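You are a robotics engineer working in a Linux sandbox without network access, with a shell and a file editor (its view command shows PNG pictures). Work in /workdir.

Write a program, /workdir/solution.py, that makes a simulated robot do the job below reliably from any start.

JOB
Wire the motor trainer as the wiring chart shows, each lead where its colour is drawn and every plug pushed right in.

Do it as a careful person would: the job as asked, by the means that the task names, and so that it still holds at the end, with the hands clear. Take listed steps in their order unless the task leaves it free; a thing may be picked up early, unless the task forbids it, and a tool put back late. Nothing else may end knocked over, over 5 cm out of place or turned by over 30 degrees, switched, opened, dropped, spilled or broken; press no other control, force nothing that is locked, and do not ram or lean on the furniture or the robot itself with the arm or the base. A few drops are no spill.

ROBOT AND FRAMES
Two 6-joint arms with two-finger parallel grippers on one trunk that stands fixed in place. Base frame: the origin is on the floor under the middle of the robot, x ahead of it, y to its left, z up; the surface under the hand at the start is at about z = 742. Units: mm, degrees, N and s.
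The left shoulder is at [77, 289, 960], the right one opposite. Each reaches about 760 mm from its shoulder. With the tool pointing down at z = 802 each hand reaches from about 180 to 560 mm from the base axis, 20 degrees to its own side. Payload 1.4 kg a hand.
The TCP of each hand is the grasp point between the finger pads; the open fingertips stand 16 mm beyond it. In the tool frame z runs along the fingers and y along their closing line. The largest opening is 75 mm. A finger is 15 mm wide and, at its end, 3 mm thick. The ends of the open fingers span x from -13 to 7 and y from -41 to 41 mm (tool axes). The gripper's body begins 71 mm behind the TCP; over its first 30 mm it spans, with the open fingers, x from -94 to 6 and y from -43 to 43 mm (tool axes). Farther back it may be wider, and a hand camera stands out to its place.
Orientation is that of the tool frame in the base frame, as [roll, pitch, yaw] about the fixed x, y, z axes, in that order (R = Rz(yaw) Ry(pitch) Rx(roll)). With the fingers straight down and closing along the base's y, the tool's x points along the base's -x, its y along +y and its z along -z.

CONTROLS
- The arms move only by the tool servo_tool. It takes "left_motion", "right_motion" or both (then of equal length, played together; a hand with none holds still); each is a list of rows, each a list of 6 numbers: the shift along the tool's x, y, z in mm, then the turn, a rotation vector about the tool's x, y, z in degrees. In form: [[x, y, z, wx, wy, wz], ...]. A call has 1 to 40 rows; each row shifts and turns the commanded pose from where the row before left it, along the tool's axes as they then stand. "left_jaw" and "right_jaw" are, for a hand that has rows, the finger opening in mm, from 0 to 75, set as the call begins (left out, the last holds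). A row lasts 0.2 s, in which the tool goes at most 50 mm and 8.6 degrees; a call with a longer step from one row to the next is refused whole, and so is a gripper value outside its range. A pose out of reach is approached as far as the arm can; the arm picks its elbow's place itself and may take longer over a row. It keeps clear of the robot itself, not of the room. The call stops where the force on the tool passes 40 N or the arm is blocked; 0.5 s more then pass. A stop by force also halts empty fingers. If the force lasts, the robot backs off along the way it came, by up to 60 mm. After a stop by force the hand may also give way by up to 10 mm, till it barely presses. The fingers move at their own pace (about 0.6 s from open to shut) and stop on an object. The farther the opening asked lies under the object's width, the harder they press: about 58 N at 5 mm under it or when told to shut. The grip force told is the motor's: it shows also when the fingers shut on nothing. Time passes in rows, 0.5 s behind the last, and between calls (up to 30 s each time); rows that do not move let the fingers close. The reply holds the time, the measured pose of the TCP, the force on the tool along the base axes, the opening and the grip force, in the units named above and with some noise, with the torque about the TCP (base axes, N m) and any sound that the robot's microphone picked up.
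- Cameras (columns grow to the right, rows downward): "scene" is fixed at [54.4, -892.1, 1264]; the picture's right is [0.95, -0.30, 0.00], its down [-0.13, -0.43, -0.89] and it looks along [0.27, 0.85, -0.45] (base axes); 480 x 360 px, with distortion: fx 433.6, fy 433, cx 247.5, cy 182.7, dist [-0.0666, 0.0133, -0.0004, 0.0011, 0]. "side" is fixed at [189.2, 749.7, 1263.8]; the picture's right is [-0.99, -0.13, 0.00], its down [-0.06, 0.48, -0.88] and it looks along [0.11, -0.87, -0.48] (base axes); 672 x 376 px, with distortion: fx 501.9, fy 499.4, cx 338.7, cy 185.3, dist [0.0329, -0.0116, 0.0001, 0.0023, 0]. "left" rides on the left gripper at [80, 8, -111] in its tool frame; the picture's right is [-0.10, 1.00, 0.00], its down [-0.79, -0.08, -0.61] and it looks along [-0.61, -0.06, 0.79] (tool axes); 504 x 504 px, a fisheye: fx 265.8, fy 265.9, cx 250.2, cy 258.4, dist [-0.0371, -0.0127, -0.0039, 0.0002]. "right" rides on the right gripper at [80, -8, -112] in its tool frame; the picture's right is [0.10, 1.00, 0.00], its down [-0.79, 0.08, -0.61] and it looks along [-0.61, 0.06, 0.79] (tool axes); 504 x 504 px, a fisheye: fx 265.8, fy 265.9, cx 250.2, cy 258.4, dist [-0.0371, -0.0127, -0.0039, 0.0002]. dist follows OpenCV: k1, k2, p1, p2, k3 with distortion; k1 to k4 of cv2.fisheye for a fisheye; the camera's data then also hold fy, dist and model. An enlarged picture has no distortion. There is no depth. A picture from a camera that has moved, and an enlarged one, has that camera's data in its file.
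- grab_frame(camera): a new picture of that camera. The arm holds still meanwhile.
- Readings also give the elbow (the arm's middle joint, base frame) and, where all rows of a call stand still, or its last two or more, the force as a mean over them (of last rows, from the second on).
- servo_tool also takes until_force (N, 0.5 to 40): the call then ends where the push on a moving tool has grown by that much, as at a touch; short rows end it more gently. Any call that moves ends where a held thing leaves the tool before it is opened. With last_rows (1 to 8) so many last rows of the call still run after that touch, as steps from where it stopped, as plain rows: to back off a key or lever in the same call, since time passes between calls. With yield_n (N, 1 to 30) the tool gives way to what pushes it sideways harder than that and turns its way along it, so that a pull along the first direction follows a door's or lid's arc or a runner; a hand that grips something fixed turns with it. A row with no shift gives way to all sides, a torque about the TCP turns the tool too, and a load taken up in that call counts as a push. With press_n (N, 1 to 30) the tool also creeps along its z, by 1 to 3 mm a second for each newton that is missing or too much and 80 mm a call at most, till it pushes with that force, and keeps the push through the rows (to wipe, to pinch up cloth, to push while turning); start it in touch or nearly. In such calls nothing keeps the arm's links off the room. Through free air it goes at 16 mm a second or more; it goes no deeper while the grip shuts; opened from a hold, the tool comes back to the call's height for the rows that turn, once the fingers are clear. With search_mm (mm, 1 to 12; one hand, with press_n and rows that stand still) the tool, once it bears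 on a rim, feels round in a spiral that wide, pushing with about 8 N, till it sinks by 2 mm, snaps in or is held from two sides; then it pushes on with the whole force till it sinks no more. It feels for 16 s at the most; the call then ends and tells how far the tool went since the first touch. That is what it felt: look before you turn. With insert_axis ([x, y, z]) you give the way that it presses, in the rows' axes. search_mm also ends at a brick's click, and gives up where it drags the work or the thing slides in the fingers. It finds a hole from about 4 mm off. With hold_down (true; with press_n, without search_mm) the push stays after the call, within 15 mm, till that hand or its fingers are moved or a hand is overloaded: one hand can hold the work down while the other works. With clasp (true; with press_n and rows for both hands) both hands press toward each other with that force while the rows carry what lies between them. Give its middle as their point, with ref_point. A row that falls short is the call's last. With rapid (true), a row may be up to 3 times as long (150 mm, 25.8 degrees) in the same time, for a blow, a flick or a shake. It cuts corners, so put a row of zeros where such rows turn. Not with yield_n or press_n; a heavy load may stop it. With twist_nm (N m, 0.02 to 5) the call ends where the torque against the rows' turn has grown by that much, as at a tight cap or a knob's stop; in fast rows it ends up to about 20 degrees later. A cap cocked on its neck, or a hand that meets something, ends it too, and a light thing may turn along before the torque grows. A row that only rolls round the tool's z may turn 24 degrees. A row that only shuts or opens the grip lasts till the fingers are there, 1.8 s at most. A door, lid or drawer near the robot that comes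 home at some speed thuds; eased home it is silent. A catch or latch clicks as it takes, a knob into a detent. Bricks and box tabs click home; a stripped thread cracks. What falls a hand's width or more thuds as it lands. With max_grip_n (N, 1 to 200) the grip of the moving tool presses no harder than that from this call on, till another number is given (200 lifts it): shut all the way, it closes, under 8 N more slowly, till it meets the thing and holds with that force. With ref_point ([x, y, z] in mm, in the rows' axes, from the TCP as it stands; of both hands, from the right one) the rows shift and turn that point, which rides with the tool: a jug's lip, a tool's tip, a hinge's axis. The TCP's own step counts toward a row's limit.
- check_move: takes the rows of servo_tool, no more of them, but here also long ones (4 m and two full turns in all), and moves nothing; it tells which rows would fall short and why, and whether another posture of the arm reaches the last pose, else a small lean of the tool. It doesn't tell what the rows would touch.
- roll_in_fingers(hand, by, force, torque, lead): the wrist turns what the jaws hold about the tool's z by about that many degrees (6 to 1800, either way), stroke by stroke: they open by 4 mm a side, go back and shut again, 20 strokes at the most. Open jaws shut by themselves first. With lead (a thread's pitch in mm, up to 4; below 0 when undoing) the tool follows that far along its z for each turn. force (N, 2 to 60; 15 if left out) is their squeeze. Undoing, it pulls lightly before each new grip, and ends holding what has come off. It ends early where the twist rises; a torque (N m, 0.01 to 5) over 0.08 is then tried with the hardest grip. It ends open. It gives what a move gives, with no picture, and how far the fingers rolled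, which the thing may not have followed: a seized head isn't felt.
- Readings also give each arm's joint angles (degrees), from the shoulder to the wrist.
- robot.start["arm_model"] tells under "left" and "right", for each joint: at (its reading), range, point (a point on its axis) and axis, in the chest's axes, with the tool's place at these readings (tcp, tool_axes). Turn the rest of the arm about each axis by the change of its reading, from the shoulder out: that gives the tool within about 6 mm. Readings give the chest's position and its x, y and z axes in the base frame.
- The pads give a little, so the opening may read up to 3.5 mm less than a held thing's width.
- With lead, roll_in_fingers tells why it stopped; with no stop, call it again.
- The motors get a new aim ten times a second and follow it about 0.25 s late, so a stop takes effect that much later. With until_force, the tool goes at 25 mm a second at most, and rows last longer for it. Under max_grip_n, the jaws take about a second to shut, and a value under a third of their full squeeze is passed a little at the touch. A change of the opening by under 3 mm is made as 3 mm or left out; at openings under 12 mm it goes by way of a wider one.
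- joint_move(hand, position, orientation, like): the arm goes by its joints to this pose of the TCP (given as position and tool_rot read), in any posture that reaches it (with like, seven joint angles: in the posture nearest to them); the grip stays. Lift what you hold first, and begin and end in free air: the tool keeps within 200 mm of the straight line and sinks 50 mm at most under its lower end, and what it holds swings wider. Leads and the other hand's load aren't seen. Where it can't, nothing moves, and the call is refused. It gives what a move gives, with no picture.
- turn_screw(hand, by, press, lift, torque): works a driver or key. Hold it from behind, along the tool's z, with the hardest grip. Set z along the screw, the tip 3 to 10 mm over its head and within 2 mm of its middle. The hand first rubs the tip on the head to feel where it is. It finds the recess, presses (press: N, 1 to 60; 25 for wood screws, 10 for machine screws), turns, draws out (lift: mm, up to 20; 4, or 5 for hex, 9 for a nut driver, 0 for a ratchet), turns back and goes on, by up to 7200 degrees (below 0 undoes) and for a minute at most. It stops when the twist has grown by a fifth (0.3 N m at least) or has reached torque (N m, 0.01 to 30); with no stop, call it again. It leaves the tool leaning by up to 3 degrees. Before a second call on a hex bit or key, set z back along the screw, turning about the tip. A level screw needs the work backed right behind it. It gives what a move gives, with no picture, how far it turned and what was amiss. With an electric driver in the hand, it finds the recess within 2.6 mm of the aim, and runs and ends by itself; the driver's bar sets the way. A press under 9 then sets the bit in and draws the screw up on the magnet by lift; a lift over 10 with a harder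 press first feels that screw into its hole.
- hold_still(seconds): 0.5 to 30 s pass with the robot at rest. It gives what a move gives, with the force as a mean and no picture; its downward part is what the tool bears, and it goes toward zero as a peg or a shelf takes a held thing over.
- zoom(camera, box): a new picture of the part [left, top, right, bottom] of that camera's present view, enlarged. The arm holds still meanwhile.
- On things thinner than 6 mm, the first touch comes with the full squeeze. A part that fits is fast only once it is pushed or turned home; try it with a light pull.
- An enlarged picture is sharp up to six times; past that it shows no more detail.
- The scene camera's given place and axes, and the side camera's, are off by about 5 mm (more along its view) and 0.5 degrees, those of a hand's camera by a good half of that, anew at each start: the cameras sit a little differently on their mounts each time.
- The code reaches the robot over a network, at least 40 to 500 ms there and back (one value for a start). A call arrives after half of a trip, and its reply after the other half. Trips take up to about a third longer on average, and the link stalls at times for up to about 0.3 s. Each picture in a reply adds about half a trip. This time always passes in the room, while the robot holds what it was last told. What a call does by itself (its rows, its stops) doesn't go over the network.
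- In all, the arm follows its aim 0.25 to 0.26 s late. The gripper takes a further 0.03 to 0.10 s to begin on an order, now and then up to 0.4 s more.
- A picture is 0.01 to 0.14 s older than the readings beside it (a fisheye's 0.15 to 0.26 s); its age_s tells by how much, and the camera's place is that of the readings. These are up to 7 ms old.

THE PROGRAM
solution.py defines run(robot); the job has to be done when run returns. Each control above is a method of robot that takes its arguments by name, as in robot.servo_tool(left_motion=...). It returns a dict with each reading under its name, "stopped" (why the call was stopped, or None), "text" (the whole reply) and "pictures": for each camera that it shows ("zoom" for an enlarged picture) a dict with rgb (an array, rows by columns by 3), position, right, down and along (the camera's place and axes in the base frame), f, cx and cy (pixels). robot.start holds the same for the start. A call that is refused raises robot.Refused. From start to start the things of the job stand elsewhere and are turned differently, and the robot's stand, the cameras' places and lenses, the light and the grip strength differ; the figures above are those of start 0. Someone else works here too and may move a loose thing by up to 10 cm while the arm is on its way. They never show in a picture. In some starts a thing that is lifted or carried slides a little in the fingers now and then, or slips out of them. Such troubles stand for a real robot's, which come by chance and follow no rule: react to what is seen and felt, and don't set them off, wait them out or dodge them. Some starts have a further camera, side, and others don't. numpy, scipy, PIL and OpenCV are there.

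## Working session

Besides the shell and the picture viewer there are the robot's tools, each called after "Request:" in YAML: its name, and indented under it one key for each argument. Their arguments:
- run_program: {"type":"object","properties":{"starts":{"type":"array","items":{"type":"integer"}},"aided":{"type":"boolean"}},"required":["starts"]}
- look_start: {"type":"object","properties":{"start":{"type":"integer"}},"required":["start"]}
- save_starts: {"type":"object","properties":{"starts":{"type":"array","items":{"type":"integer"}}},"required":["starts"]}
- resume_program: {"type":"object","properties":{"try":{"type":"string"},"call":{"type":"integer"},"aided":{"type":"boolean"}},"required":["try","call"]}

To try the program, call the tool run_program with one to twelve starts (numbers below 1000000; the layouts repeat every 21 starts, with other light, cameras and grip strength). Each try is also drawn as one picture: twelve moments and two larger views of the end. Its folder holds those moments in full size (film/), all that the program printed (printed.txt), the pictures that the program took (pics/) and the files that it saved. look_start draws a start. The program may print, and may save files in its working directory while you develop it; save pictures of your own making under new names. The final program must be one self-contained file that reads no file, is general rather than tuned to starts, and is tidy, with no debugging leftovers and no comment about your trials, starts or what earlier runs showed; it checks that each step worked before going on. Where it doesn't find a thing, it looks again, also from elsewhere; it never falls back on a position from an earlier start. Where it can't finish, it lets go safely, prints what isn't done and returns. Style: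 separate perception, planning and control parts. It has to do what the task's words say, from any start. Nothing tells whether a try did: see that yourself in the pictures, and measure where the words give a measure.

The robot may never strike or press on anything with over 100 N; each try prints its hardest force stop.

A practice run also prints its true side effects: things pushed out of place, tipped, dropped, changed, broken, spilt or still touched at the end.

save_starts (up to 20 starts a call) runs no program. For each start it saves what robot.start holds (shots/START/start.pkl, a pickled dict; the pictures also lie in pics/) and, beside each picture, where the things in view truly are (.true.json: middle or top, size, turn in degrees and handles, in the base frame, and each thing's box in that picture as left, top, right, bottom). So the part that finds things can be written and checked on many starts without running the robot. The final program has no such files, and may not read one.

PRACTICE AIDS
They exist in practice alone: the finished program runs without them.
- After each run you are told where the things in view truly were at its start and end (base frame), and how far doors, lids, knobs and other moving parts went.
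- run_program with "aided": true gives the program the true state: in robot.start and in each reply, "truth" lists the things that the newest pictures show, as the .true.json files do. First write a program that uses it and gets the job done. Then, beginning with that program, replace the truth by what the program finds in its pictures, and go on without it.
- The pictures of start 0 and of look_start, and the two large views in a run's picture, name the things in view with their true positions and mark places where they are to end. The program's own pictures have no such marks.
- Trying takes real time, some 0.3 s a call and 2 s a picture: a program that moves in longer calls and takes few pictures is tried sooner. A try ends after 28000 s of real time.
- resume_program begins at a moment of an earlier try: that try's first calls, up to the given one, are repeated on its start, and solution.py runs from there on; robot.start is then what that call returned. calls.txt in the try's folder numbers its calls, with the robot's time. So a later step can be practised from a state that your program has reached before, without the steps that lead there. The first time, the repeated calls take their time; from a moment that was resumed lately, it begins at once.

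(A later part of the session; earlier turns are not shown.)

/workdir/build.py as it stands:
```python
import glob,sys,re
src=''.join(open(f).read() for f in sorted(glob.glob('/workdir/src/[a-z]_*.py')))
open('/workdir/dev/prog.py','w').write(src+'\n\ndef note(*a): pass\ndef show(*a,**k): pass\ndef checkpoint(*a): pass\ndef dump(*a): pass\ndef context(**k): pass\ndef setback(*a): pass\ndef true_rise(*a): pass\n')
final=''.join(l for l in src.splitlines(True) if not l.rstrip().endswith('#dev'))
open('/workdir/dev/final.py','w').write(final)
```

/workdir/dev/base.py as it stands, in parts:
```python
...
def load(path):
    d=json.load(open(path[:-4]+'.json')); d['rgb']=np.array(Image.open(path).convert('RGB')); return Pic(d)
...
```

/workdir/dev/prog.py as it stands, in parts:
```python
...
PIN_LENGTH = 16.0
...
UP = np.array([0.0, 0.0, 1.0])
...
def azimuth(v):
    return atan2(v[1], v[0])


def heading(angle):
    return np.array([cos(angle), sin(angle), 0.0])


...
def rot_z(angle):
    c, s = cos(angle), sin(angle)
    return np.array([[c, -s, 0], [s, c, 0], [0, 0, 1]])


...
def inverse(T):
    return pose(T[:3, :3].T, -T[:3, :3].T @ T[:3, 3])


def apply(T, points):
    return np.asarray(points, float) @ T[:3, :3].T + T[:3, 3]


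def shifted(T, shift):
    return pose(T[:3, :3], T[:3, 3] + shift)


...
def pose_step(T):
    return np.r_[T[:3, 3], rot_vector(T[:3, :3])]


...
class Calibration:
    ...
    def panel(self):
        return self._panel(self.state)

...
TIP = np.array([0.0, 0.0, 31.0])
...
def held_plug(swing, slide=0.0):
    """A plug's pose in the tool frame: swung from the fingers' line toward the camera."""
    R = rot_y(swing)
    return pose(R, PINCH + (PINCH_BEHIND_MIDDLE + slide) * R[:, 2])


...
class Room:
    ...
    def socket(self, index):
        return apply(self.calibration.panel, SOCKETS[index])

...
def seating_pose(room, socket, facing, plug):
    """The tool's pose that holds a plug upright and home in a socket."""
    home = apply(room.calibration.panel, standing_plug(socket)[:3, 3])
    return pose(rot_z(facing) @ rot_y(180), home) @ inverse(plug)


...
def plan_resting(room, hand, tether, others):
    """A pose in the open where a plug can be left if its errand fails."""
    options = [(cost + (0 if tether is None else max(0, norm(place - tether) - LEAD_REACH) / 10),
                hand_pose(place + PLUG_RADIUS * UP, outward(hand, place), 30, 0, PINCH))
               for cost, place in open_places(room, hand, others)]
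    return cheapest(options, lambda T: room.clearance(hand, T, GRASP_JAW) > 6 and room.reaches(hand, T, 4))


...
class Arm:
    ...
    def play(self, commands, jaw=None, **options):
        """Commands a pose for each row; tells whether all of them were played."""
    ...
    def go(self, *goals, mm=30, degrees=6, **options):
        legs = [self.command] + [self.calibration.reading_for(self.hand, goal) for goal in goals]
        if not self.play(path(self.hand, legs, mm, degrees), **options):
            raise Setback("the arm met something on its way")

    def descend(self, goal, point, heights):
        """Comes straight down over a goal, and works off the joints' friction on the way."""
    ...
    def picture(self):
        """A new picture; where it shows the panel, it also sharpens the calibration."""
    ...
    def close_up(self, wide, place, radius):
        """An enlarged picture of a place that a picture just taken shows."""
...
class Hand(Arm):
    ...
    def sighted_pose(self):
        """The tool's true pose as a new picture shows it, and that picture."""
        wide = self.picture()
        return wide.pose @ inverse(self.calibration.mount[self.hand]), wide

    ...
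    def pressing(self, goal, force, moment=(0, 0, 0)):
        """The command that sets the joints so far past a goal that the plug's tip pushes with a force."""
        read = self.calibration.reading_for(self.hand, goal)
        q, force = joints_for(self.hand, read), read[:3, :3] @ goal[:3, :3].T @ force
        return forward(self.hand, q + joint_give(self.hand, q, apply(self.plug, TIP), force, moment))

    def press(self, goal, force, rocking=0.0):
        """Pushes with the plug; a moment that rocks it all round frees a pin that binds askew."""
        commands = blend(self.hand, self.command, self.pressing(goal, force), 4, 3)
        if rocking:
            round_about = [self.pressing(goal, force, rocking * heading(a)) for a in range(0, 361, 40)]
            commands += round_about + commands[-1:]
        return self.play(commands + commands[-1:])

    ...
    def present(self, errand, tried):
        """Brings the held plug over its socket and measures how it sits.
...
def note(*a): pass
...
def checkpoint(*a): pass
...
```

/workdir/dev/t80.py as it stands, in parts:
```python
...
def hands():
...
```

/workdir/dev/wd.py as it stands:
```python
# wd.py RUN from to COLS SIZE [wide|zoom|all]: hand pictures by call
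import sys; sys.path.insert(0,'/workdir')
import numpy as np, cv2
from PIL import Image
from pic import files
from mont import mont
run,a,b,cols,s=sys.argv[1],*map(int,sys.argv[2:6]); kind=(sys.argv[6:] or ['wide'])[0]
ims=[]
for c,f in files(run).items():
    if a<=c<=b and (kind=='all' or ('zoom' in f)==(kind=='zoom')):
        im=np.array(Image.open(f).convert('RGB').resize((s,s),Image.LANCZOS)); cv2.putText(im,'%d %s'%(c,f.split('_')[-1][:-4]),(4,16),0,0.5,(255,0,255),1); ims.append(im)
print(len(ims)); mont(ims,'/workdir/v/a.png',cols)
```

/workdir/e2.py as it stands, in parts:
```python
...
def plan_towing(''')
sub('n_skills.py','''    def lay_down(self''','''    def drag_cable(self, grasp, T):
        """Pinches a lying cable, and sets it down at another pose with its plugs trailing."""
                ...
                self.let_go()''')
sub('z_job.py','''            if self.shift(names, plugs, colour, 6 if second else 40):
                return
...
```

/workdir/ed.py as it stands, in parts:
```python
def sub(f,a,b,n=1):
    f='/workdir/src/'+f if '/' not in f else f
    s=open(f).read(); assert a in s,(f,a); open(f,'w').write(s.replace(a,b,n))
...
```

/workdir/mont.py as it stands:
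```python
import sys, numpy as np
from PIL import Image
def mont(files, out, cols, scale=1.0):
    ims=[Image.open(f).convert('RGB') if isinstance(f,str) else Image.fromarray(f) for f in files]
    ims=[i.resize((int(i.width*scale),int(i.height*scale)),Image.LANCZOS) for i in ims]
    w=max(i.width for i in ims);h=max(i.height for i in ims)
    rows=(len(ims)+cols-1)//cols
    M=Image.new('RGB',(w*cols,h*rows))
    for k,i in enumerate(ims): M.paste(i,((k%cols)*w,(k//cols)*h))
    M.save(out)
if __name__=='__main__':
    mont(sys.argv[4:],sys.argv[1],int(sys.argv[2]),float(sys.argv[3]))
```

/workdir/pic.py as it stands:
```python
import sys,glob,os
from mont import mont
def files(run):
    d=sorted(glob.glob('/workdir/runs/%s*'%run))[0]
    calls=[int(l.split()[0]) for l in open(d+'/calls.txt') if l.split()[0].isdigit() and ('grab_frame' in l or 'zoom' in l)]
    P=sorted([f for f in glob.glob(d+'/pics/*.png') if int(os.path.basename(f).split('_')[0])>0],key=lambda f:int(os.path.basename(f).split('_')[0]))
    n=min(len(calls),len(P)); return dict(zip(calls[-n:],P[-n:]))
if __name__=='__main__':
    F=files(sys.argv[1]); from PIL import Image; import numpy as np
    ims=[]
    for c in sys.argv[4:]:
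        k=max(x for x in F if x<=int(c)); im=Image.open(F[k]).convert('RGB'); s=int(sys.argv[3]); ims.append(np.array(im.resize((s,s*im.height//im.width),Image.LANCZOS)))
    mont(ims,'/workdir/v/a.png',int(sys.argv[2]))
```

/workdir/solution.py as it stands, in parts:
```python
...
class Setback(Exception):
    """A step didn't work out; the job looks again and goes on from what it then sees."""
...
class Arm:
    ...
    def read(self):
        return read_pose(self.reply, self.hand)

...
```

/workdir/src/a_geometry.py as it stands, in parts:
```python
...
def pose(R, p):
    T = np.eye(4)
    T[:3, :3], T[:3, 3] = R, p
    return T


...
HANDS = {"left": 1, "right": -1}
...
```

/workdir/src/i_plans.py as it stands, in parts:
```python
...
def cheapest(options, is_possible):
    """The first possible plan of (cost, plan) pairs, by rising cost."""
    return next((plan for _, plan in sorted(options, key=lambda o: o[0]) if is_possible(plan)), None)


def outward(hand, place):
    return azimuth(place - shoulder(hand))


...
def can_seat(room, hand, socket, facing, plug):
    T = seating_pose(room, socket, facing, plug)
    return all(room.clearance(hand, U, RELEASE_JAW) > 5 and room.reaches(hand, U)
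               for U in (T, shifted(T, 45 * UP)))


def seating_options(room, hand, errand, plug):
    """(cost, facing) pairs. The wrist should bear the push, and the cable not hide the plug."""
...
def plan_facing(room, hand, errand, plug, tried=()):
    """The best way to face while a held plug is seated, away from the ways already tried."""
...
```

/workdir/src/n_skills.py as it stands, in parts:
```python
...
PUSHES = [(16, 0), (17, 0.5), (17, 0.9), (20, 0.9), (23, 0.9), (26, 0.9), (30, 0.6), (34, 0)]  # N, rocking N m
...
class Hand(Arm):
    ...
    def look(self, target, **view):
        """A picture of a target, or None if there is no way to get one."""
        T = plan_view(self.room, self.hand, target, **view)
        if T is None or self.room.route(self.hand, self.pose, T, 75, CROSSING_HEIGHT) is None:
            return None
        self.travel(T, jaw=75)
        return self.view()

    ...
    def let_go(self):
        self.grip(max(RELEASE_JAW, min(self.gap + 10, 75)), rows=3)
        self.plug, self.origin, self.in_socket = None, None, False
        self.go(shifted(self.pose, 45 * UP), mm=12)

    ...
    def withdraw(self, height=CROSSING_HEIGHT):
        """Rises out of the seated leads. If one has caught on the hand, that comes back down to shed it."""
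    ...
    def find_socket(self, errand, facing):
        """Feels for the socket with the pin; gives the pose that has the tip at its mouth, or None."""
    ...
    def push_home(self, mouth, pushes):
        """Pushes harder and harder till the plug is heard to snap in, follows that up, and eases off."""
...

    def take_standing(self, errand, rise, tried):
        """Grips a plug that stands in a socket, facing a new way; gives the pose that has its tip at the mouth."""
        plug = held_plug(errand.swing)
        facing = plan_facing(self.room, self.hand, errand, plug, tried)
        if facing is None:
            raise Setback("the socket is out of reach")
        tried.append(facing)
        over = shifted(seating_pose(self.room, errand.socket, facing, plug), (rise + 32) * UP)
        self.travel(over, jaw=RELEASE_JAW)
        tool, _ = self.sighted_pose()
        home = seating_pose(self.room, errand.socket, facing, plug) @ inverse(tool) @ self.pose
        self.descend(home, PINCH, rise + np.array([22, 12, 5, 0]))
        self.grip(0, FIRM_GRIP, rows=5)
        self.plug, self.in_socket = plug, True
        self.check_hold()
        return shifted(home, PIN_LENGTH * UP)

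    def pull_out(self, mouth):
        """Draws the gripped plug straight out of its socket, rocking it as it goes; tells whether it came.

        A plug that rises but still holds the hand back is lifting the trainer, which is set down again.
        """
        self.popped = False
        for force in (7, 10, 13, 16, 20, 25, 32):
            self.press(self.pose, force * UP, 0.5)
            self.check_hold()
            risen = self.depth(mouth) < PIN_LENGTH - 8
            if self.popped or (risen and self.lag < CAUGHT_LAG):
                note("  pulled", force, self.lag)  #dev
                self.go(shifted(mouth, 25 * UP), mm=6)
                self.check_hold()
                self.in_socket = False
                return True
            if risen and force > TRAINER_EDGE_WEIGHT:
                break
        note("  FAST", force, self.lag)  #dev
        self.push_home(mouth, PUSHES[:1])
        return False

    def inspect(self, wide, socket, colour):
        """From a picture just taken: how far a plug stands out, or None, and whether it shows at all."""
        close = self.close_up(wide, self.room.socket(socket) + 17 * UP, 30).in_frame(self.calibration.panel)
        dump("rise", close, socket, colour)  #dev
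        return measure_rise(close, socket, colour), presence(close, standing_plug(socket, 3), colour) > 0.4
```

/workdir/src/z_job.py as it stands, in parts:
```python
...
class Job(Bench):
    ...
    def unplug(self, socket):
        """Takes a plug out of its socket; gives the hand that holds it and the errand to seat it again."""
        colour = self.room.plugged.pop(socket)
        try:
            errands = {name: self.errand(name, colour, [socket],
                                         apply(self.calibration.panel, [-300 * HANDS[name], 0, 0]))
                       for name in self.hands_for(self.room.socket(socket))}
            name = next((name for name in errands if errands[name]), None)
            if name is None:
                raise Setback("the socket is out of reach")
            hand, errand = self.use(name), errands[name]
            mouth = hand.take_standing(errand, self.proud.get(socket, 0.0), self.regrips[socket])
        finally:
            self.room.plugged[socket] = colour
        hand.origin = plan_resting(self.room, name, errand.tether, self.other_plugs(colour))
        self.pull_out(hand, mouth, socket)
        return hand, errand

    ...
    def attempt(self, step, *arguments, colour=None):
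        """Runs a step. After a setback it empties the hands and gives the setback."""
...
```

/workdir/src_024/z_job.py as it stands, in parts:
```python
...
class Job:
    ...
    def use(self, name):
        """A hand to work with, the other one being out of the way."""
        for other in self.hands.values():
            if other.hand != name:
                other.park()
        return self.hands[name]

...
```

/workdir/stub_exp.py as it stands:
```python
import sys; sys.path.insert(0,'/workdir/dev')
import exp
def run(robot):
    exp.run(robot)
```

```bash
cd /workdir; cat > dev/exp.py <<'E'
import harness, prog, pickle
from prog import *
def sweep(h,errand,facing,way,reach=28):
    mouth=shifted(seating_pose(h.room,errand.socket,facing,h.plug),PIN_LENGTH*UP); tip=apply(h.plug,TIP)
    first=shifted(mouth,7*heading(way+90)-14*heading(way))
    h.go(shifted(first,13*UP),mm=8,degrees=3)
    tool,_=h.sighted_pose(); first=first@inverse(tool)@h.pose
    h.descend(first,tip,(8,4,0))
    h.press(first,-4*UP)
    off=lambda: (apply(h.pose,tip)-apply(first,tip))@rot_z(way)
    prog.note('down',off(),h.force)
    h.play([h.pressing(shifted(first,d*heading(way)),-4*UP+2*heading(way)) for d in np.arange(3,14+reach,4)])
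    prog.note('swept',way,off(),h.force,h.gap); h.close_up(h.picture(),h.room.socket(errand.socket),45)
    h.go(shifted(h.pose,20*UP),mm=6)
    h.go(shifted(mouth,22*UP),mm=8)
    h.close_up(h.picture(),h.room.socket(errand.socket),45)
def restore(R):
    u=pickle.Unpickler(open('/workdir/runs/062_start219/ck/0032.pkl','rb')); u.persistent_load=lambda i:R; job=u.load()
    r=R.hold_still(seconds=0.5)
    for h in job.hands.values(): h.reply=r; h.command=h.read
    h=job.hands['right']
    p=np.array(r['right_position'])+[0,0,12]
    h.reply=R.joint_move(hand='right',position=p.tolist(),orientation=list(r['right_tool_rot']),like=list(r['right_joint angles']))
    h.command=shifted(h.command,12*UP); h.play([h.command]*2); prog.note('lag',pose_step(inverse(h.command)@h.read))
    h.plug=held_plug(20)
    errand=job.errand('right','orange',[7],apply(job.calibration.panel,[300,0,0]))
    h.origin=plan_resting(job.room,'right',errand.tether,[])
    h.picture(); h.picture()
    return job,h,errand
def main(R):
    job,hand,errand=restore(R)
    facing=hand.present(errand,[])
    a=azimuth(job.calibration.panel[:3,0]); prog.checkpoint(job,'present',facing,a)
    for way in (135,225,45,315,180,0): sweep(hand,errand,facing,a+way)
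def run(robot):
    prog.run=main
    harness.go(robot)
E
cp stub_exp.py solution.py
```

```text
(no output)
```

Request:
resume_program:
  try: "061_start219"
  call: 1051

```text
start 219: the program ran to its end; ended at 1809 s after 86 calls; force stops 0; side effects: mt orange lead a is still touched; mt orange lead is still touched; picture: runs/063_start219/film.png
truly, at the start (base frame, mm): red patch lead middle [462.0, 220.0, 745.0]; red plug middle [427.0, 129.0, 748.0], turned -8.0 degrees; red plug middle [468.0, 123.0, 748.0], turned -8.0 degrees; black patch lead middle [541.0, 231.0, 745.0]; black plug middle [508.0, 140.0, 748.0], turned -6.0 degrees; black plug middle [550.0, 135.0, 748.0], turned 169.0 degrees; yellow patch lead middle [684.0, 214.0, 745.0]; yellow plug middle [653.0, 122.0, 748.0], turned -4.0 degrees; yellow plug middle [695.0, 118.0, 748.0], turned -4.0 degrees; green patch lead middle [459.0, -378.0, 745.0]; green plug middle [397.0, -303.0, 748.0], turned -157.0 degrees; green plug middle [435.0, -284.0, 748.0], turned 29.0 degrees; blue patch lead middle [540.0, -423.0, 746.0]; blue plug middle [519.0, -327.0, 748.0], turned 0.0 degrees; blue plug middle [561.0, -329.0, 748.0], turned -1.0 degrees; orange patch lead middle [580.0, -384.0, 745.0]
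truly, at the end (base frame, mm): red patch lead middle [569.0, -4.0, 867.0]; red plug middle [543.0, -59.0, 803.0], turned 140.0 degrees; red plug middle [524.0, 36.0, 803.0], turned -27.0 degrees; black patch lead middle [506.0, -67.0, 825.0]; black plug middle [527.0, -4.0, 803.0], turned 12.0 degrees; black plug middle [499.0, -62.0, 803.0], turned -12.0 degrees; yellow patch lead middle [403.0, -21.0, 873.0]; yellow plug middle [432.0, 28.0, 803.0], turned -38.0 degrees; yellow plug middle [440.0, -67.0, 803.0], turned -22.0 degrees; green patch lead middle [446.0, -57.0, 825.0]; green plug middle [443.0, -113.0, 803.0], turned 23.0 degrees; green plug middle [435.0, -11.0, 803.0], turned -68.0 degrees; blue patch lead middle [481.0, -104.0, 837.0]; blue plug middle [547.0, -105.0, 803.0], turned -57.0 degrees; blue plug middle [448.0, -169.0, 803.0], turned -127.0 degrees; orange patch lead middle [466.0, -161.0, 867.0]
```

```bash
cd /workdir; cp dev/final.py solution.py; ./lg 063 | grep -v " held \| desc " | cut -c1-200; cd dev; python3 wd.py 063 0 9999 5 280 zoom
```

```text
 3 lag [1. -0. 1.3 -0.1 -0.1 0. ]
 4 MOVED [2.7 0.4 1.6] 4
 8 holds 20.17 for 20.0 facing 123.8 [2.5 -0.4 -9.7] sure 1.0
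 8 == present 123.8 -85.37 t=1732 {0: 'red', 4: 'red', 1: 'black', 6: 'black', 2: 'yellow', 8: 'yellow', 3: 'green', 9: 'green', 5: 'blue', 10: 'blue', 11: 'orange'}
 14 down [0.5 0.4 0.2] [2.5 1.2 5. ]
 15 swept 49.63 [33.2 -1. -0.6] [-8.3 -3.7 2.5] 10.8
 27 down [0.2 0.1 0.7] [4.5 1.2 4.9]
 28 swept 139.63 [37.6 -1.2 0.8] [4.2 -1.2 5.8] 10.8
 40 down [-0.4 -0.7 0.4] [-1.9 -0.1 3.2]
 41 swept -40.37 [35.6 -2.3 -0.4] [-7.3 -1.2 2.3] 10.8
 53 down [1.3 0.5 -0.2] [-8.8 -2.2 1.9]
 54 swept 229.63 [31.8 0.6 0.6] [4. 2.7 5. ] 10.8
 66 down [0.4 0.1 0.2] [2.8 0.4 5.1]
 67 swept 94.63 [39. 0.9 0.2] [-1.5 -2.8 3.2] 10.8
 79 down [1.7 0.7 0.6] [6.1 1.9 5.3]
 80 swept -85.37 [31.6 -0.1 0. ] [0.8 3.3 4.5] 10.8
 81 MOVED [0.7 -4.2 -0.3] 8
 86 END real 441 cpu 7
14
```

View /workdir/v/a.png

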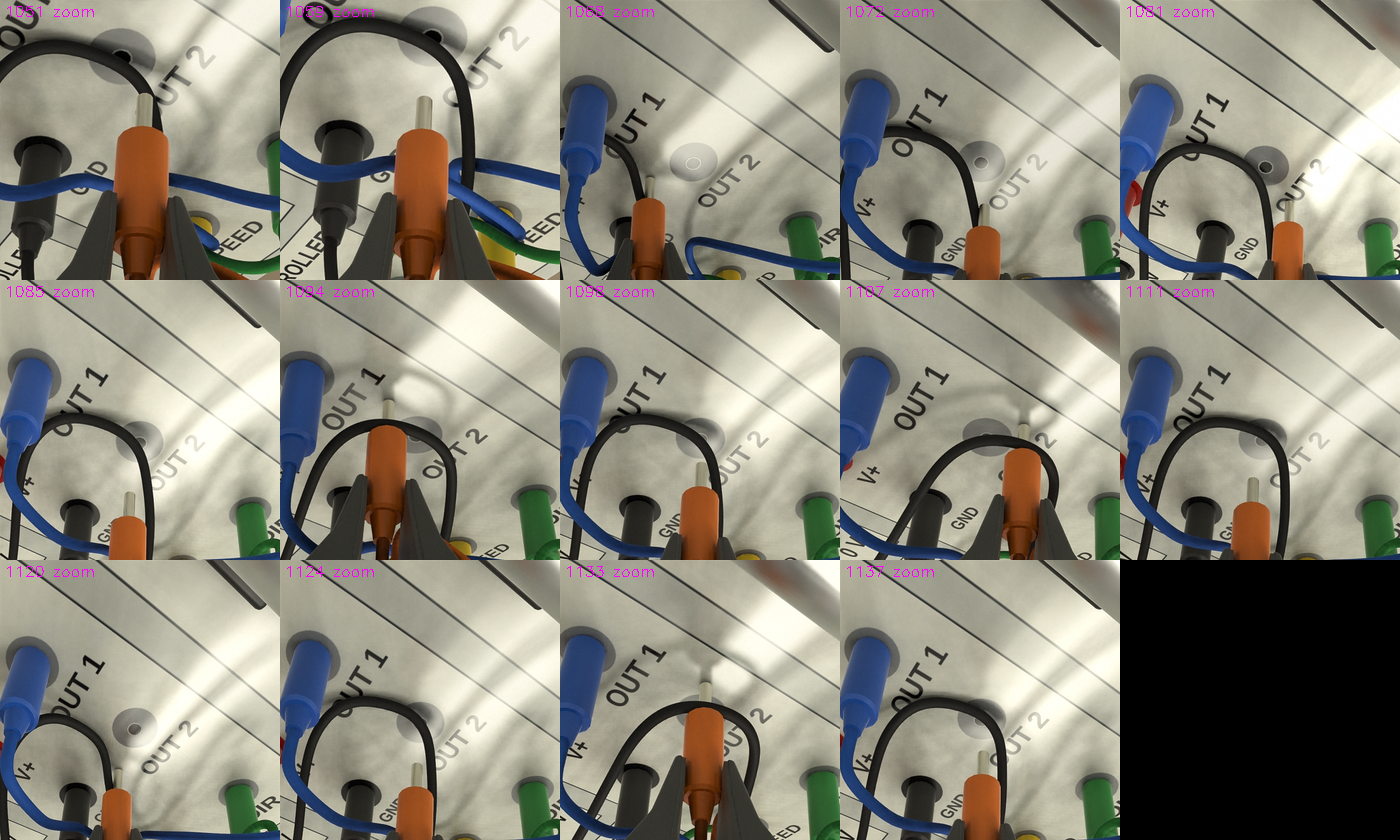

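```bash
cd /workdir; sed -n 140,215p src/i_plans.py; grep -n "^def \|^class \|^[A-Z_]* =" src/d_plugs.py
```

```text
    return pose(rot_z(facing) @ rot_y(180), home) @ inverse(plug)


def can_seat(room, hand, socket, facing, plug):
    T = seating_pose(room, socket, facing, plug)
    return all(room.clearance(hand, U, RELEASE_JAW) > 5 and room.reaches(hand, U)
               for U in (T, shifted(T, 45 * UP)))


def seating_options(room, hand, errand, plug):
    """(cost, facing) pairs. The wrist should bear the push, and the cable not hide the plug."""
    place = room.socket(errand.socket)
    for facing in outward(hand, place) + np.arange(-100, 101, 10):
        T = seating_pose(room, errand.socket, facing, plug)
        q = joints_for(hand, T)
        give = joint_give(hand, q, apply(plug, TIP), -25 * UP)
        aside = abs(wrap(facing - azimuth(place - errand.trail)))
        yield (norm(give[3:]) / 6 + max(0, 15 - joint_margin(q)) / 3 + max(0, 15 - joint_margin(q + give)) / 3
               + crowding(room, T, room.calibration.mount[hand], place)
               + max(0, 45 - aside) / 12 + max(0, aside - 80) / 40), facing


def plan_facing(room, hand, errand, plug, tried=()):
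    """The best way to face while a held plug is seated, away from the ways already tried."""
    if not SEATING_SWINGS[0] < swing_of(plug) < SEATING_SWINGS[1]:
        return None
    options = [(cost + sum(max(0, 30 - abs(facing - other)) / 5 for other in tried), facing)
               for cost, facing in seating_options(room, hand, errand, plug)]
    return cheapest(options, lambda facing: can_seat(room, hand, errand.socket, facing, plug))


def plan_swing(room, hand, errand):
    """The swing with which a plug is best held for a socket, with some leeway if possible."""
    options = [(cost + abs(swing - 20) / 8 + (6 - leeway), (facing, swing, leeway))
               for swing in range(12, 41, 4)
               for cost, facing in seating_options(room, hand, errand, held_plug(swing))
               for leeway in (6, 3, 0)]
    plan = cheapest(options, lambda p: all(can_seat(room, hand, errand.socket, p[0], held_plug(p[1] + off))
                                           for off in (-p[2], p[2] / 2)))
    return None if plan is None else plan[1]


def push_direction(hand, T, plug):
    """Straight down, or leant as little as the soft wrist needs to bear the push."""
    q, tip = joints_for(hand, T), apply(plug, TIP)
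    return min((lean * heading(a) - UP for lean in (0, 0.1, 0.2) for a in range(0, 360, 30)),
               key=lambda push: max(7, *np.abs(joint_give(hand, q, tip, 20 * push)[3:])) + 5 * norm(push[:2]))


@dataclass
class Pivot:
    """Poses that lead up to a wall, press the pin on it while the hand tilts, and back off."""
    inward: np.ndarray
    near: list
    along: list
    away: np.ndarray


def pivot_at(wall, inward, plug, wanted):
    """The hand faces the wall to raise a plug's swing, and backs against it to lower it."""
    swing, lever = swing_of(plug), norm(apply(plug, TIP) - PINCH)
    sense = 1 if wanted > swing else -1

    def at(slant, tilt, back=0.0):
        pinch = wall - heading(inward) * (lever * sin(slant) + 2 + back) + UP * lever * cos(slant)
        return hand_pose(pinch, inward + 90 - 90 * sense, tilt, 0, PINCH)

    last = wanted + sense * (PIVOT_SLANT + PIVOT_LOSS[sense])
    slant = min(np.clip(abs(swing - 6) - 18, 42, 54), abs(last - swing))
    first = swing + sense * slant
    return Pivot(heading(inward), [shifted(at(slant, first, 18), 25 * UP), at(slant, first, 5)],
                 [at(PIVOT_SLANT, tilt) for tilt in np.linspace(first, last, 4)],
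                 shifted(at(PIVOT_SLANT, last, 14), 12 * UP))


def plan_pivot(room, hand, start, plug, errand):
7:TIP = np.array([0.0, 0.0, 31.0])
8:BODY_PROFILE = np.array([(15, 5.6), (14.5, 6.08), (-14, 6.08), (-15, 5.05)])  # z, radius
9:PIN_PROFILE = np.array([(31, 1.0), (30, 2.0), (15, 2.0)])
10:RING = np.array([heading(a) for a in np.arange(0, 360, 7.5)])
13:PLUG_TINTS = {"red": (0.62, 0.20, 0.18), "black": (0.34, 0.335, 0.325), "yellow": (0.48, 0.40, 0.12),
15:GREY_SOCKETS = [2, 3, 5, 7, 8, 9, 10, 11]
18:def socket_grey(picture, camera):
25:def likeness(balanced, colour):
40:def lying_plug(centre, direction, pitch=0.0):
44:def pitch_of(plug): return np.degrees(np.arcsin(-plug[2, 2]))  #dev
45:def plug_along(centre, axis):
49:def plug_templates():
64:PLUG_TEMPLATES = list(plug_templates())
67:def find_lying_plugs(picture, colour, around, reach, hidden):
101:def outline(picture, plug, profile, spacing):
114:def plug_edges(picture, plug, colour, reach, rear):
146:SURE_FIT = 0.8
150:class Fit:
163:def fit_plug(pictures, expected, colour, spread, start=None, rear=-16.0, reaches=(2.5, 1.5, 0.8, 0.5, 0.4)):
191:def outline_contrast(picture, alike, plug, rear):
200:def likeness_map(picture, colour):
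205:def presence(picture, plug, colour):
211:def colour_toward(picture, plug, colour, end):
217:def reversal(picture, plug, colour):
222:def resting_plug(eye, flat, pitch):
232:def refine_lying_plug(picture, rough, colour):
252:def trace_cable(picture, plug, colour):
268:def is_crossed(picture, plug, colour, others):
279:def find_plug_near(picture, plug, colour):
290:PINCH = np.array([2.0, 0.0, 12.0])  # where a plug's axis passes between the pads, in the tool frame
291:PINCH_BEHIND_MIDDLE = 8.0
294:def held_plug(swing, slide=0.0):
300:def swing_of(plug):
304:def slide_of(plug):
309:def end_support(picture, plugs):
327:def out_of_fingers(picture, plug):
333:def fit_held_plug(pictures, alike, colour, swing):
354:def find_held_plug(pictures, colour):
368:def standing_plug(socket, rise=0.0):
373:def ring_offset(picture, socket):
383:def measure_rise(picture, socket, colour):
```

```bash
cd /workdir; sed -n 1,110p src/d_plugs.py; grep -n "def is_crossed" -A22 src/d_plugs.py;  grep -n "def presence" -A14 src/d_plugs.py
```

```text
# ---------------------------------------------------------------------------------------------
# Perception: plugs. A plug's frame lies in the middle of its body, with z toward the pin's tip.
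# ---------------------------------------------------------------------------------------------

TIP = np.array([0.0, 0.0, 31.0])
BODY_PROFILE = np.array([(15, 5.6), (14.5, 6.08), (-14, 6.08), (-15, 5.05)])  # z, radius
PIN_PROFILE = np.array([(31, 1.0), (30, 2.0), (15, 2.0)])
RING = np.array([heading(a) for a in np.arange(0, 360, 7.5)])

# Shares of red, green and blue once the grey sockets are balanced to neutral.
PLUG_TINTS = {"red": (0.62, 0.20, 0.18), "black": (0.34, 0.335, 0.325), "yellow": (0.48, 0.40, 0.12),
              "green": (0.23, 0.50, 0.27), "blue": (0.18, 0.29, 0.53), "orange": (0.56, 0.305, 0.135)}
GREY_SOCKETS = [2, 3, 5, 7, 8, 9, 10, 11]


def socket_grey(picture, camera):
    """The colours that a picture shows on the grey sockets."""
    spots = np.array([SOCKETS[s] + 6 * heading(a) for s in GREY_SOCKETS for a in range(0, 360, 45)])
    pixels = picture.project(spots, camera)
    return sample(picture.rgb, pixels)[picture.shows(pixels) & clear_of_fingers(apply(inverse(camera), spots))]


def likeness(balanced, colour):
    """From 0 to 1, how much each pixel looks like a lead of that colour."""
    balanced = np.nan_to_num(balanced)
    light = balanced.sum(-1)
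    if colour == "black":
        off = norm(balanced - light[..., None] * PLUG_TINTS[colour])
        return np.clip((0.078 - off) / 0.038, 0, 1) * np.clip((1.9 - light) / 0.4, 0, 1)
    off = norm(balanced / (light[..., None] + 0.01) - PLUG_TINTS[colour])
    alike = np.clip((0.12 - off) / 0.06, 0, 1) * np.clip((light - 0.5) / 0.3, 0, 1)
    for other, tint in PLUG_TINTS.items():
        if other != colour:
            alike *= off < norm(balanced / (light[..., None] + 0.01) - tint) + 0.01
    return alike


def lying_plug(centre, direction, pitch=0.0):
    return pose(rot_z(direction) @ rot_y(90 + pitch), centre)


def pitch_of(plug): return np.degrees(np.arcsin(-plug[2, 2]))  #dev
def plug_along(centre, axis):
    return lying_plug(centre, azimuth(axis), atan2(-axis[2], norm(axis[:2])))


def plug_templates():
    """For each direction of the pin, weights for maps of thick colour, colour and glint."""
    cells = plane_grid(34, 34, 1.0)
    for direction in np.arange(0, 360, 7.5):
        along, across = cells @ heading(direction), np.abs(cells @ heading(direction + 90))

        def zone(back, front, inner, outer):
            inside = (along >= back) & (along <= front) & (across >= inner) & (across <= outer)
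            return np.float32(inside / inside.sum())

        body = zone(-15, 14, 0, 5) - 0.7 * zone(-14, 14, 10, 15) - 0.5 * zone(-32, -23, 0, 9)
        ends = 0.25 * zone(-28, -17, 0, 1.5) - 0.5 * zone(18, 29, 0, 7)
        yield direction, np.dstack([body, ends, 0.3 * zone(18, 28, 0, 1.5)]) / 1.2


PLUG_TEMPLATES = list(plug_templates())


def find_lying_plugs(picture, colour, around, reach, hidden):
    """Plugs that lie on the level of a point, best first, each with a score of up to about 1.

    hidden lists the corners of convex things that are not to be searched.
    """
    grid = plane_grid(reach, reach, 1.0) + around
    pixels = picture.project(grid)
    usable = np.uint8(picture.shows(pixels) & clear_of_fingers(apply(inverse(picture.pose), grid)))
    eye = picture.pose[:3, 3]
    for corners in hidden:
        shadow = eye + (corners - eye) * ((around[2] - eye[2]) / np.minimum(corners[:, 2:] - eye[2], -20))
        cv2.fillConvexPoly(usable, cv2.convexHull(np.int32(shadow[:, :2] - around[:2] + reach)), 0)
    balanced = np.float32(np.nan_to_num(sample(picture.rgb, pixels)) / picture.neutral)
    alike = np.float32(likeness(cv2.GaussianBlur(balanced, (0, 0), 0.8), colour))
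    disc = cv2.getStructuringElement(cv2.MORPH_ELLIPSE, (7, 7))
    thick = cv2.morphologyEx(cv2.blur(alike, (3, 3)), cv2.MORPH_OPEN, disc)
    light = balanced.min(-1)
    glint = np.clip((light - cv2.morphologyEx(light, cv2.MORPH_OPEN, np.ones((9, 9)))) / 0.25, 0, 1)
    maps = np.pad(np.dstack([thick, alike, glint]), ((34, 33), (34, 33), (0, 0)), "edge")
    middles = (cv2.blur(thick, (9, 9)) > 0.6) & (cv2.blur(thick, (31, 31)) < 0.72)
    middles &= cv2.erode(usable, disc, iterations=2) > 0
    found = []
    for left, top, width, height, _ in cv2.connectedComponentsWithStats(np.uint8(middles))[2][1:]:
        patch = maps[top:top + height + 67, left:left + width + 67]
        scores = np.array([cv2.matchTemplate(patch, template, cv2.TM_CCORR) for _, template in PLUG_TEMPLATES])
        scores *= middles[top:top + height, left:left + width]
        places = grid[top:top + height, left:left + width]
        while scores.max() > 0.5:
            turn, row, column = np.unravel_index(scores.argmax(), scores.shape)
            found.append((float(scores.max()), lying_plug(places[row, column], PLUG_TEMPLATES[turn][0])))
            scores[:, norm(places - places[row, column]) < 22] = 0
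    return sorted(found, key=lambda entry: -entry[0])


def outline(picture, plug, profile, spacing):
    """Points along the outline of a turned shape, in the plug's frame, and their normals."""
    points = (profile[:, None, 1:] * RING + profile[:, None, :1] * UP).reshape(-1, 3)
    pixels = picture.project(apply(plug, points))
    hull = cv2.convexHull(np.float32(pixels), returnPoints=False)[:, 0]
    hull = np.r_[hull, hull[0]]
    length = np.r_[0, np.cumsum(norm(np.diff(pixels[hull], axis=0)))]
    at = np.arange(0, length[-1], spacing)
    edge = unit(np.diff(pixels[hull], axis=0))[np.searchsorted(length, at, "right") - 1]
    return (np.stack([np.interp(at, length, points[hull, i]) for i in range(3)], 1),
268:def is_crossed(picture, plug, colour, others):
269-    """Whether a lead of another colour passes over a lying plug or over the near part of its cable."""
270-    stretches = [(plug, np.arange(-30, 14))] + [(T, np.arange(0, 8)) for T in trace_cable(picture, plug, colour)]
271-    spots = np.concatenate([[apply(T, np.outer(np.arange(-2.5, 3, 0.5), [0, 1, 0]) + z * UP) for z in along]
272-                            for T, along in stretches])
273-    balanced = sample(picture.rgb, picture.project(spots)) / picture.neutral
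274-    covered = likeness(balanced, colour).mean(1) < 0.25
275-    note("  crossed", len(stretches), [(other, round(float((covered * likeness(balanced, other).mean(1)).max()), 2)) for other in others])  #dev
276-    return any((covered & (likeness(balanced, other).mean(1) > 0.4)).any() for other in others)
277-
278-
279-def find_plug_near(picture, plug, colour):
280-    """A fit to a loose plug that lies near a known pose."""
281-    alike = likeness_map(picture, colour)
282-    shifts = [np.array([x, y, 0.0]) for x in range(-9, 10, 3) for y in range(-9, 10, 3)]
283-    shift = max(shifts, key=lambda shift: outline_contrast(picture, alike, shifted(plug, shift), -16)
284-                - norm(shift) / 100)
285-    fits = [fit_plug([picture], start, colour, [2, 3, 1.5, 5, 4], reaches=(4, 2.5, 1.5, 0.8, 0.5))
286-            for start in (plug, shifted(plug, shift))]
287-    return fits[1] if fits[1].body > fits[0].body + 0.08 else fits[0]
288-
289-
290-PINCH = np.array([2.0, 0.0, 12.0])  # where a plug's axis passes between the pads, in the tool frame
205:def presence(picture, plug, colour):
206-    """How much of a plug's body shows its colour."""
207-    spots = [[x, y, z] for x, y in 2.5 * RING[::12, :2] for z in range(-10, 11, 4)]
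208-    return likeness(sample(picture.rgb, picture.project(apply(plug, spots))) / picture.neutral, colour).mean()
209-
210-
211-def colour_toward(picture, plug, colour, end):
212-    """How much of the lead's colour shows just beyond a plug's body: toward its tip (1) or its cable (-1)."""
213-    spots = [[0, y, end * z] for y in (-0.7, 0, 0.7) for z in range(19, 28, 2)]
214-    return likeness(sample(picture.rgb, picture.project(apply(plug, spots))) / picture.neutral, colour).mean()
215-
216-
217-def reversal(picture, plug, colour):
218-    """From 0 to 1, how clearly the cable shows where the pin should be and not behind the plug."""
219-    return max(0.0, colour_toward(picture, plug, colour, 1) - colour_toward(picture, plug, colour, -1))
```

```bash
cd /workdir; cp -r src keep/src061; cat > /tmp/e1.py <<'E'
from ed import *
sub('n_skills.py','''    def take_standing(self, errand, rise, tried):
        """Grips a plug that stands in a socket, facing a new way; gives the pose that has its tip at the mouth."""
        plug = held_plug(errand.swing)
        facing = plan_facing(self.room, self.hand, errand, plug, tried)
        if facing is None:
            raise Setback("the socket is out of reach")
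        tried.append(facing)
''','''    def take_standing(self, errand, rise, facing):
        """Grips a plug that stands in a socket; gives the pose that has its tip at the mouth."""
        plug = held_plug(errand.swing)
''')
sub('n_skills.py','''    def pull_out(self, mouth):''','''    def twist(self, mouth, angle):
        """Turns the gripped plug in its socket; gives the pose that then has its tip at the mouth."""
        home, tip = shifted(mouth, -PIN_LENGTH * UP), apply(mouth @ self.plug, TIP)
        turned = [pose(rot_z(part), tip) @ shifted(home, -tip) for part in np.linspace(0, angle, 20)]
        if not self.play([self.pressing(T, -4 * UP) for T in turned + turned[-1:]]):
            raise Setback("the plug doesn't turn")
        note("  twisted", angle, pose_step(inverse(turned[-1]) @ self.pose), self.force, self.reply[self.hand + "_moment"], self.gap)  #dev
        return shifted(turned[-1], PIN_LENGTH * UP)

    def pull_out(self, mouth):''')
sub('i_plans.py','''def push_direction(''','''def plan_twist(room, hand, errand):
    """The two ways to face between which a standing plug can be turned far, or None."""
    plug = held_plug(errand.swing)
    costs, facings = np.transpose(list(seating_options(room, hand, errand, plug)))
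    free = [can_seat(room, hand, errand.socket, facing, plug) for facing in facings]
    arcs = [(max(costs[first:last + 1]) - (last - first), (first, last))
            for first, last in itertools.combinations(range(len(free)), 2) if 5 <= last - first <= 12]
    arc = cheapest(arcs, lambda arc: all(free[arc[0]:arc[1] + 1]))
    return arc and facings[list(arc)]


def push_direction(''')
sub('z_job.py','''            mouth = hand.take_standing(errand, self.proud.get(socket, 0.0), self.regrips[socket])
''','''            facing = plan_facing(self.room, name, errand, held_plug(errand.swing), self.regrips[socket])
            self.regrips[socket].append(facing)
            mouth = hand.take_standing(errand, self.proud.get(socket, 0.0), facing)
''')
E
PYTHONPATH=/workdir python3 /tmp/e1.py; python3 build.py; grep -n "def shifted" -A4 src/a_geometry.py; grep -n "def pose(" -A6 src/a_geometry.py
python3 - <<'E'
import re
s=open('/workdir/dev/exp.py').read()
a=s.index('def main(R)'); b=s.index('def run(robot)')
s=s[:a]+'''def look(job,s=7):
    h=job.use('right'); t=job.room.socket(s)
    for turn in (0,60):
        w=h.look(t,facing=outward('right',t)+turn,steepness=42,distance=260); h.close_up(w,t+10*UP,70); h.inspect(w,s,'orange')
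def twist(job,name,socket,sense):
    colour=job.room.plugged.pop(socket); h=job.use(name)
    e=job.errand(name,colour,[socket],apply(job.calibration.panel,[-300*HANDS[name],0,0]))
    arc=plan_twist(job.room,name,e)[::sense]; prog.note('arc',arc,e.swing)
    mouth=h.take_standing(e,0,arc[0]); job.room.plugged[socket]=colour; h.picture()
    mouth=h.twist(mouth,arc[1]-arc[0]); h.picture()
    h.press(shifted(mouth,-PIN_LENGTH*UP),-12*UP); h.press(h.pose,0*UP)
    h.let_go(); prog.note('rise',h.inspect(h.picture(),socket,colour)); h.withdraw()
def main(R):
    job,hand,errand=restore(R)
    facing=hand.present(errand,[])
    mouth=hand.find_socket(errand,facing)
    job.room.plugged[7]='orange'; hand.push_home(mouth,PUSHES[:3]); hand.let_go(); hand.withdraw()
    prog.checkpoint(job,'proud'); look(job)
    twist(job,'right',6,1); look(job)
    job.proud[7]=3.0
    job.attempt(job.reseat,7,colour='orange'); look(job)
'''+s[b:]
open('/workdir/dev/exp.py','w').write(s)
E
cp stub_exp.py solution.py
```

```text
118:def shifted(T, shift):
119-    return pose(T[:3, :3], T[:3, 3] + shift)
120-
121-
122-def step_pose(step):
104:def pose(R, p):
105-    T = np.eye(4)
106-    T[:3, :3], T[:3, 3] = R, p
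107-    return T
108-
109-
110-def inverse(T):
```

Request:
resume_program:
  try: "061_start219"
  call: 1051

```text
start 219: the program ran to its end; ended at 1977 s after 163 calls; force stops 0; side effects: none; picture: runs/064_start219/film.png
truly, at the start (base frame, mm): red patch lead middle [462.0, 220.0, 745.0]; red plug middle [427.0, 129.0, 748.0], turned -8.0 degrees; red plug middle [468.0, 123.0, 748.0], turned -8.0 degrees; black patch lead middle [541.0, 231.0, 745.0]; black plug middle [508.0, 140.0, 748.0], turned -6.0 degrees; black plug middle [550.0, 135.0, 748.0], turned 169.0 degrees; yellow patch lead middle [684.0, 214.0, 745.0]; yellow plug middle [653.0, 122.0, 748.0], turned -4.0 degrees; yellow plug middle [695.0, 118.0, 748.0], turned -4.0 degrees; green patch lead middle [459.0, -378.0, 745.0]; green plug middle [397.0, -303.0, 748.0], turned -157.0 degrees; green plug middle [435.0, -284.0, 748.0], turned 29.0 degrees; blue patch lead middle [540.0, -423.0, 746.0]; blue plug middle [519.0, -327.0, 748.0], turned 0.0 degrees; blue plug middle [561.0, -329.0, 748.0], turned -1.0 degrees; orange patch lead middle [580.0, -384.0, 745.0]
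truly, at the end (base frame, mm): red patch lead middle [569.0, -4.0, 867.0]; red plug middle [543.0, -59.0, 803.0], turned 142.0 degrees; red plug middle [524.0, 36.0, 803.0], turned -28.0 degrees; black patch lead middle [518.0, -72.0, 824.0]; black plug middle [527.0, -4.0, 803.0], turned 13.0 degrees; black plug middle [500.0, -63.0, 803.0], turned 106.0 degrees; yellow patch lead middle [403.0, -25.0, 872.0]; yellow plug middle [432.0, 28.0, 803.0], turned -37.0 degrees; yellow plug middle [440.0, -67.0, 803.0], turned -23.0 degrees; green patch lead middle [453.0, -60.0, 825.0]; green plug middle [443.0, -113.0, 803.0], turned 23.0 degrees; green plug middle [435.0, -11.0, 803.0], turned -67.0 degrees; blue patch lead middle [487.0, -118.0, 822.0]; blue plug middle [547.0, -105.0, 803.0], turned -54.0 degrees; blue plug middle [448.0, -169.0, 803.0], turned -128.0 degrees; orange patch lead middle [475.0, -148.0, 840.0]
```

```bash
cd /workdir; cp keep/final061.py solution.py; ./lg 064 | grep -v " held \| desc \| tip " | cut -c1-200; cd dev; python3 wd.py 064 0 9999 6 230 zoom
```

```text
 3 lag [1.1 0.2 1.8 -0.1 -0.1 0.1]
 4 MOVED [2.6 0.6 1.7] 4
 8 holds 20.72 for 20.0 facing 123.83 [2.7 -0.2 -9.6] sure 1.0
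 10 line 0 [-3.1 0.2 0.7 -0.1 -0.3 -0.1]
 17 lean [0. 0. -1.]
 30 lag 1.42 975.59 977.0
 30 == proud t=1763 {0: 'red', 4: 'red', 1: 'black', 6: 'black', 2: 'yellow', 8: 'yellow', 3: 'green', 9: 'green', 5: 'blue', 10: 'blue', 11: 'orange', 7: 'orange'}
 32 mount [-2.7 -1.5 -3.1] [0. -0.3 -0. 0.3]
 34 rise 7 orange 1.34 0.2 0.5
 36 mount [-2.7 -1.5 -3.1] [0. -0.3 -0. 0.3]
 38 rise 7 orange 3.98 0.93 0.92
 38 arc [-61.4 58.6] 20
 47 twisted 120.0 [1.5 0.8 -0.7 0.4 0.5 0.1] [3.9 1.1 2.3] [-0.04, 0.04, -0.02] 10.8
 54 rise 6 black -0.09 0.52 0.24
 54 rise (None, False)
 62 lag -2.37 979.37 977.0
 64 mount [-2.7 -1.5 -3.1] [0. -0.3 -0. 0.3]
 66 rise 7 orange 9.64 0.6 0.65
 68 mount [-2.6 -1.5 -3.1] [0. -0.4 -0. 0.4]
 70 rise 7 orange 4.16 0.94 0.94
 70 REPIVOT
 79 pulled 10 -0.43
 83 holds 19.01 for 20.0 facing 123.53 [-2.9 -0.3 -6.2] sure 1.0
 83 == present orange 7 t=1840 {0: 'red', 4: 'red', 1: 'black', 2: 'yellow', 8: 'yellow', 3: 'green', 9: 'green', 5: 'blue', 10: 'blue', 11: 'orange', 6: 'black'}
 85 line 0 [-0.6 0.6 0.2 -0.2 -0.3 0.1]
 95 MISSED [-3.8 -0.1 1.3]
 99 line 0 [-2.4 -0.2 1.4 -0.1 -0.2 -0.2]
 106 lean [0. 0. -1.]
 113 UNPLUG
 118 pulled 20 -1.27
 122 holds 20.44 for 19.01 facing 23.55 [0.9 -0. -9.5] sure 0.79
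 125 holds 19.07 for 19.01 facing -56.46 [-1.9 -0.1 -6.9] sure 0.76
 125 == present orange 7 t=1924 {0: 'red', 4: 'red', 1: 'black', 2: 'yellow', 8: 'yellow', 3: 'green', 9: 'green', 5: 'blue', 10: 'blue', 11: 'orange', 6: 'black'}
 127 line 0 [1.4 -0.8 -0.6 0.1 -0. -0.1]
 137 lean [0. 0. -1.]
 147 rise 7 orange 0.31 0.77 0.44
 147 SEATED orange 7 snap True rise 0.31 True []
 155 lag 2.6 974.42 977.0
 159 rise 7 orange 0.3 0.57 0.73
 163 rise 7 orange 0.15 0.71 0.45
 163 END real 1146 cpu 14
20
```

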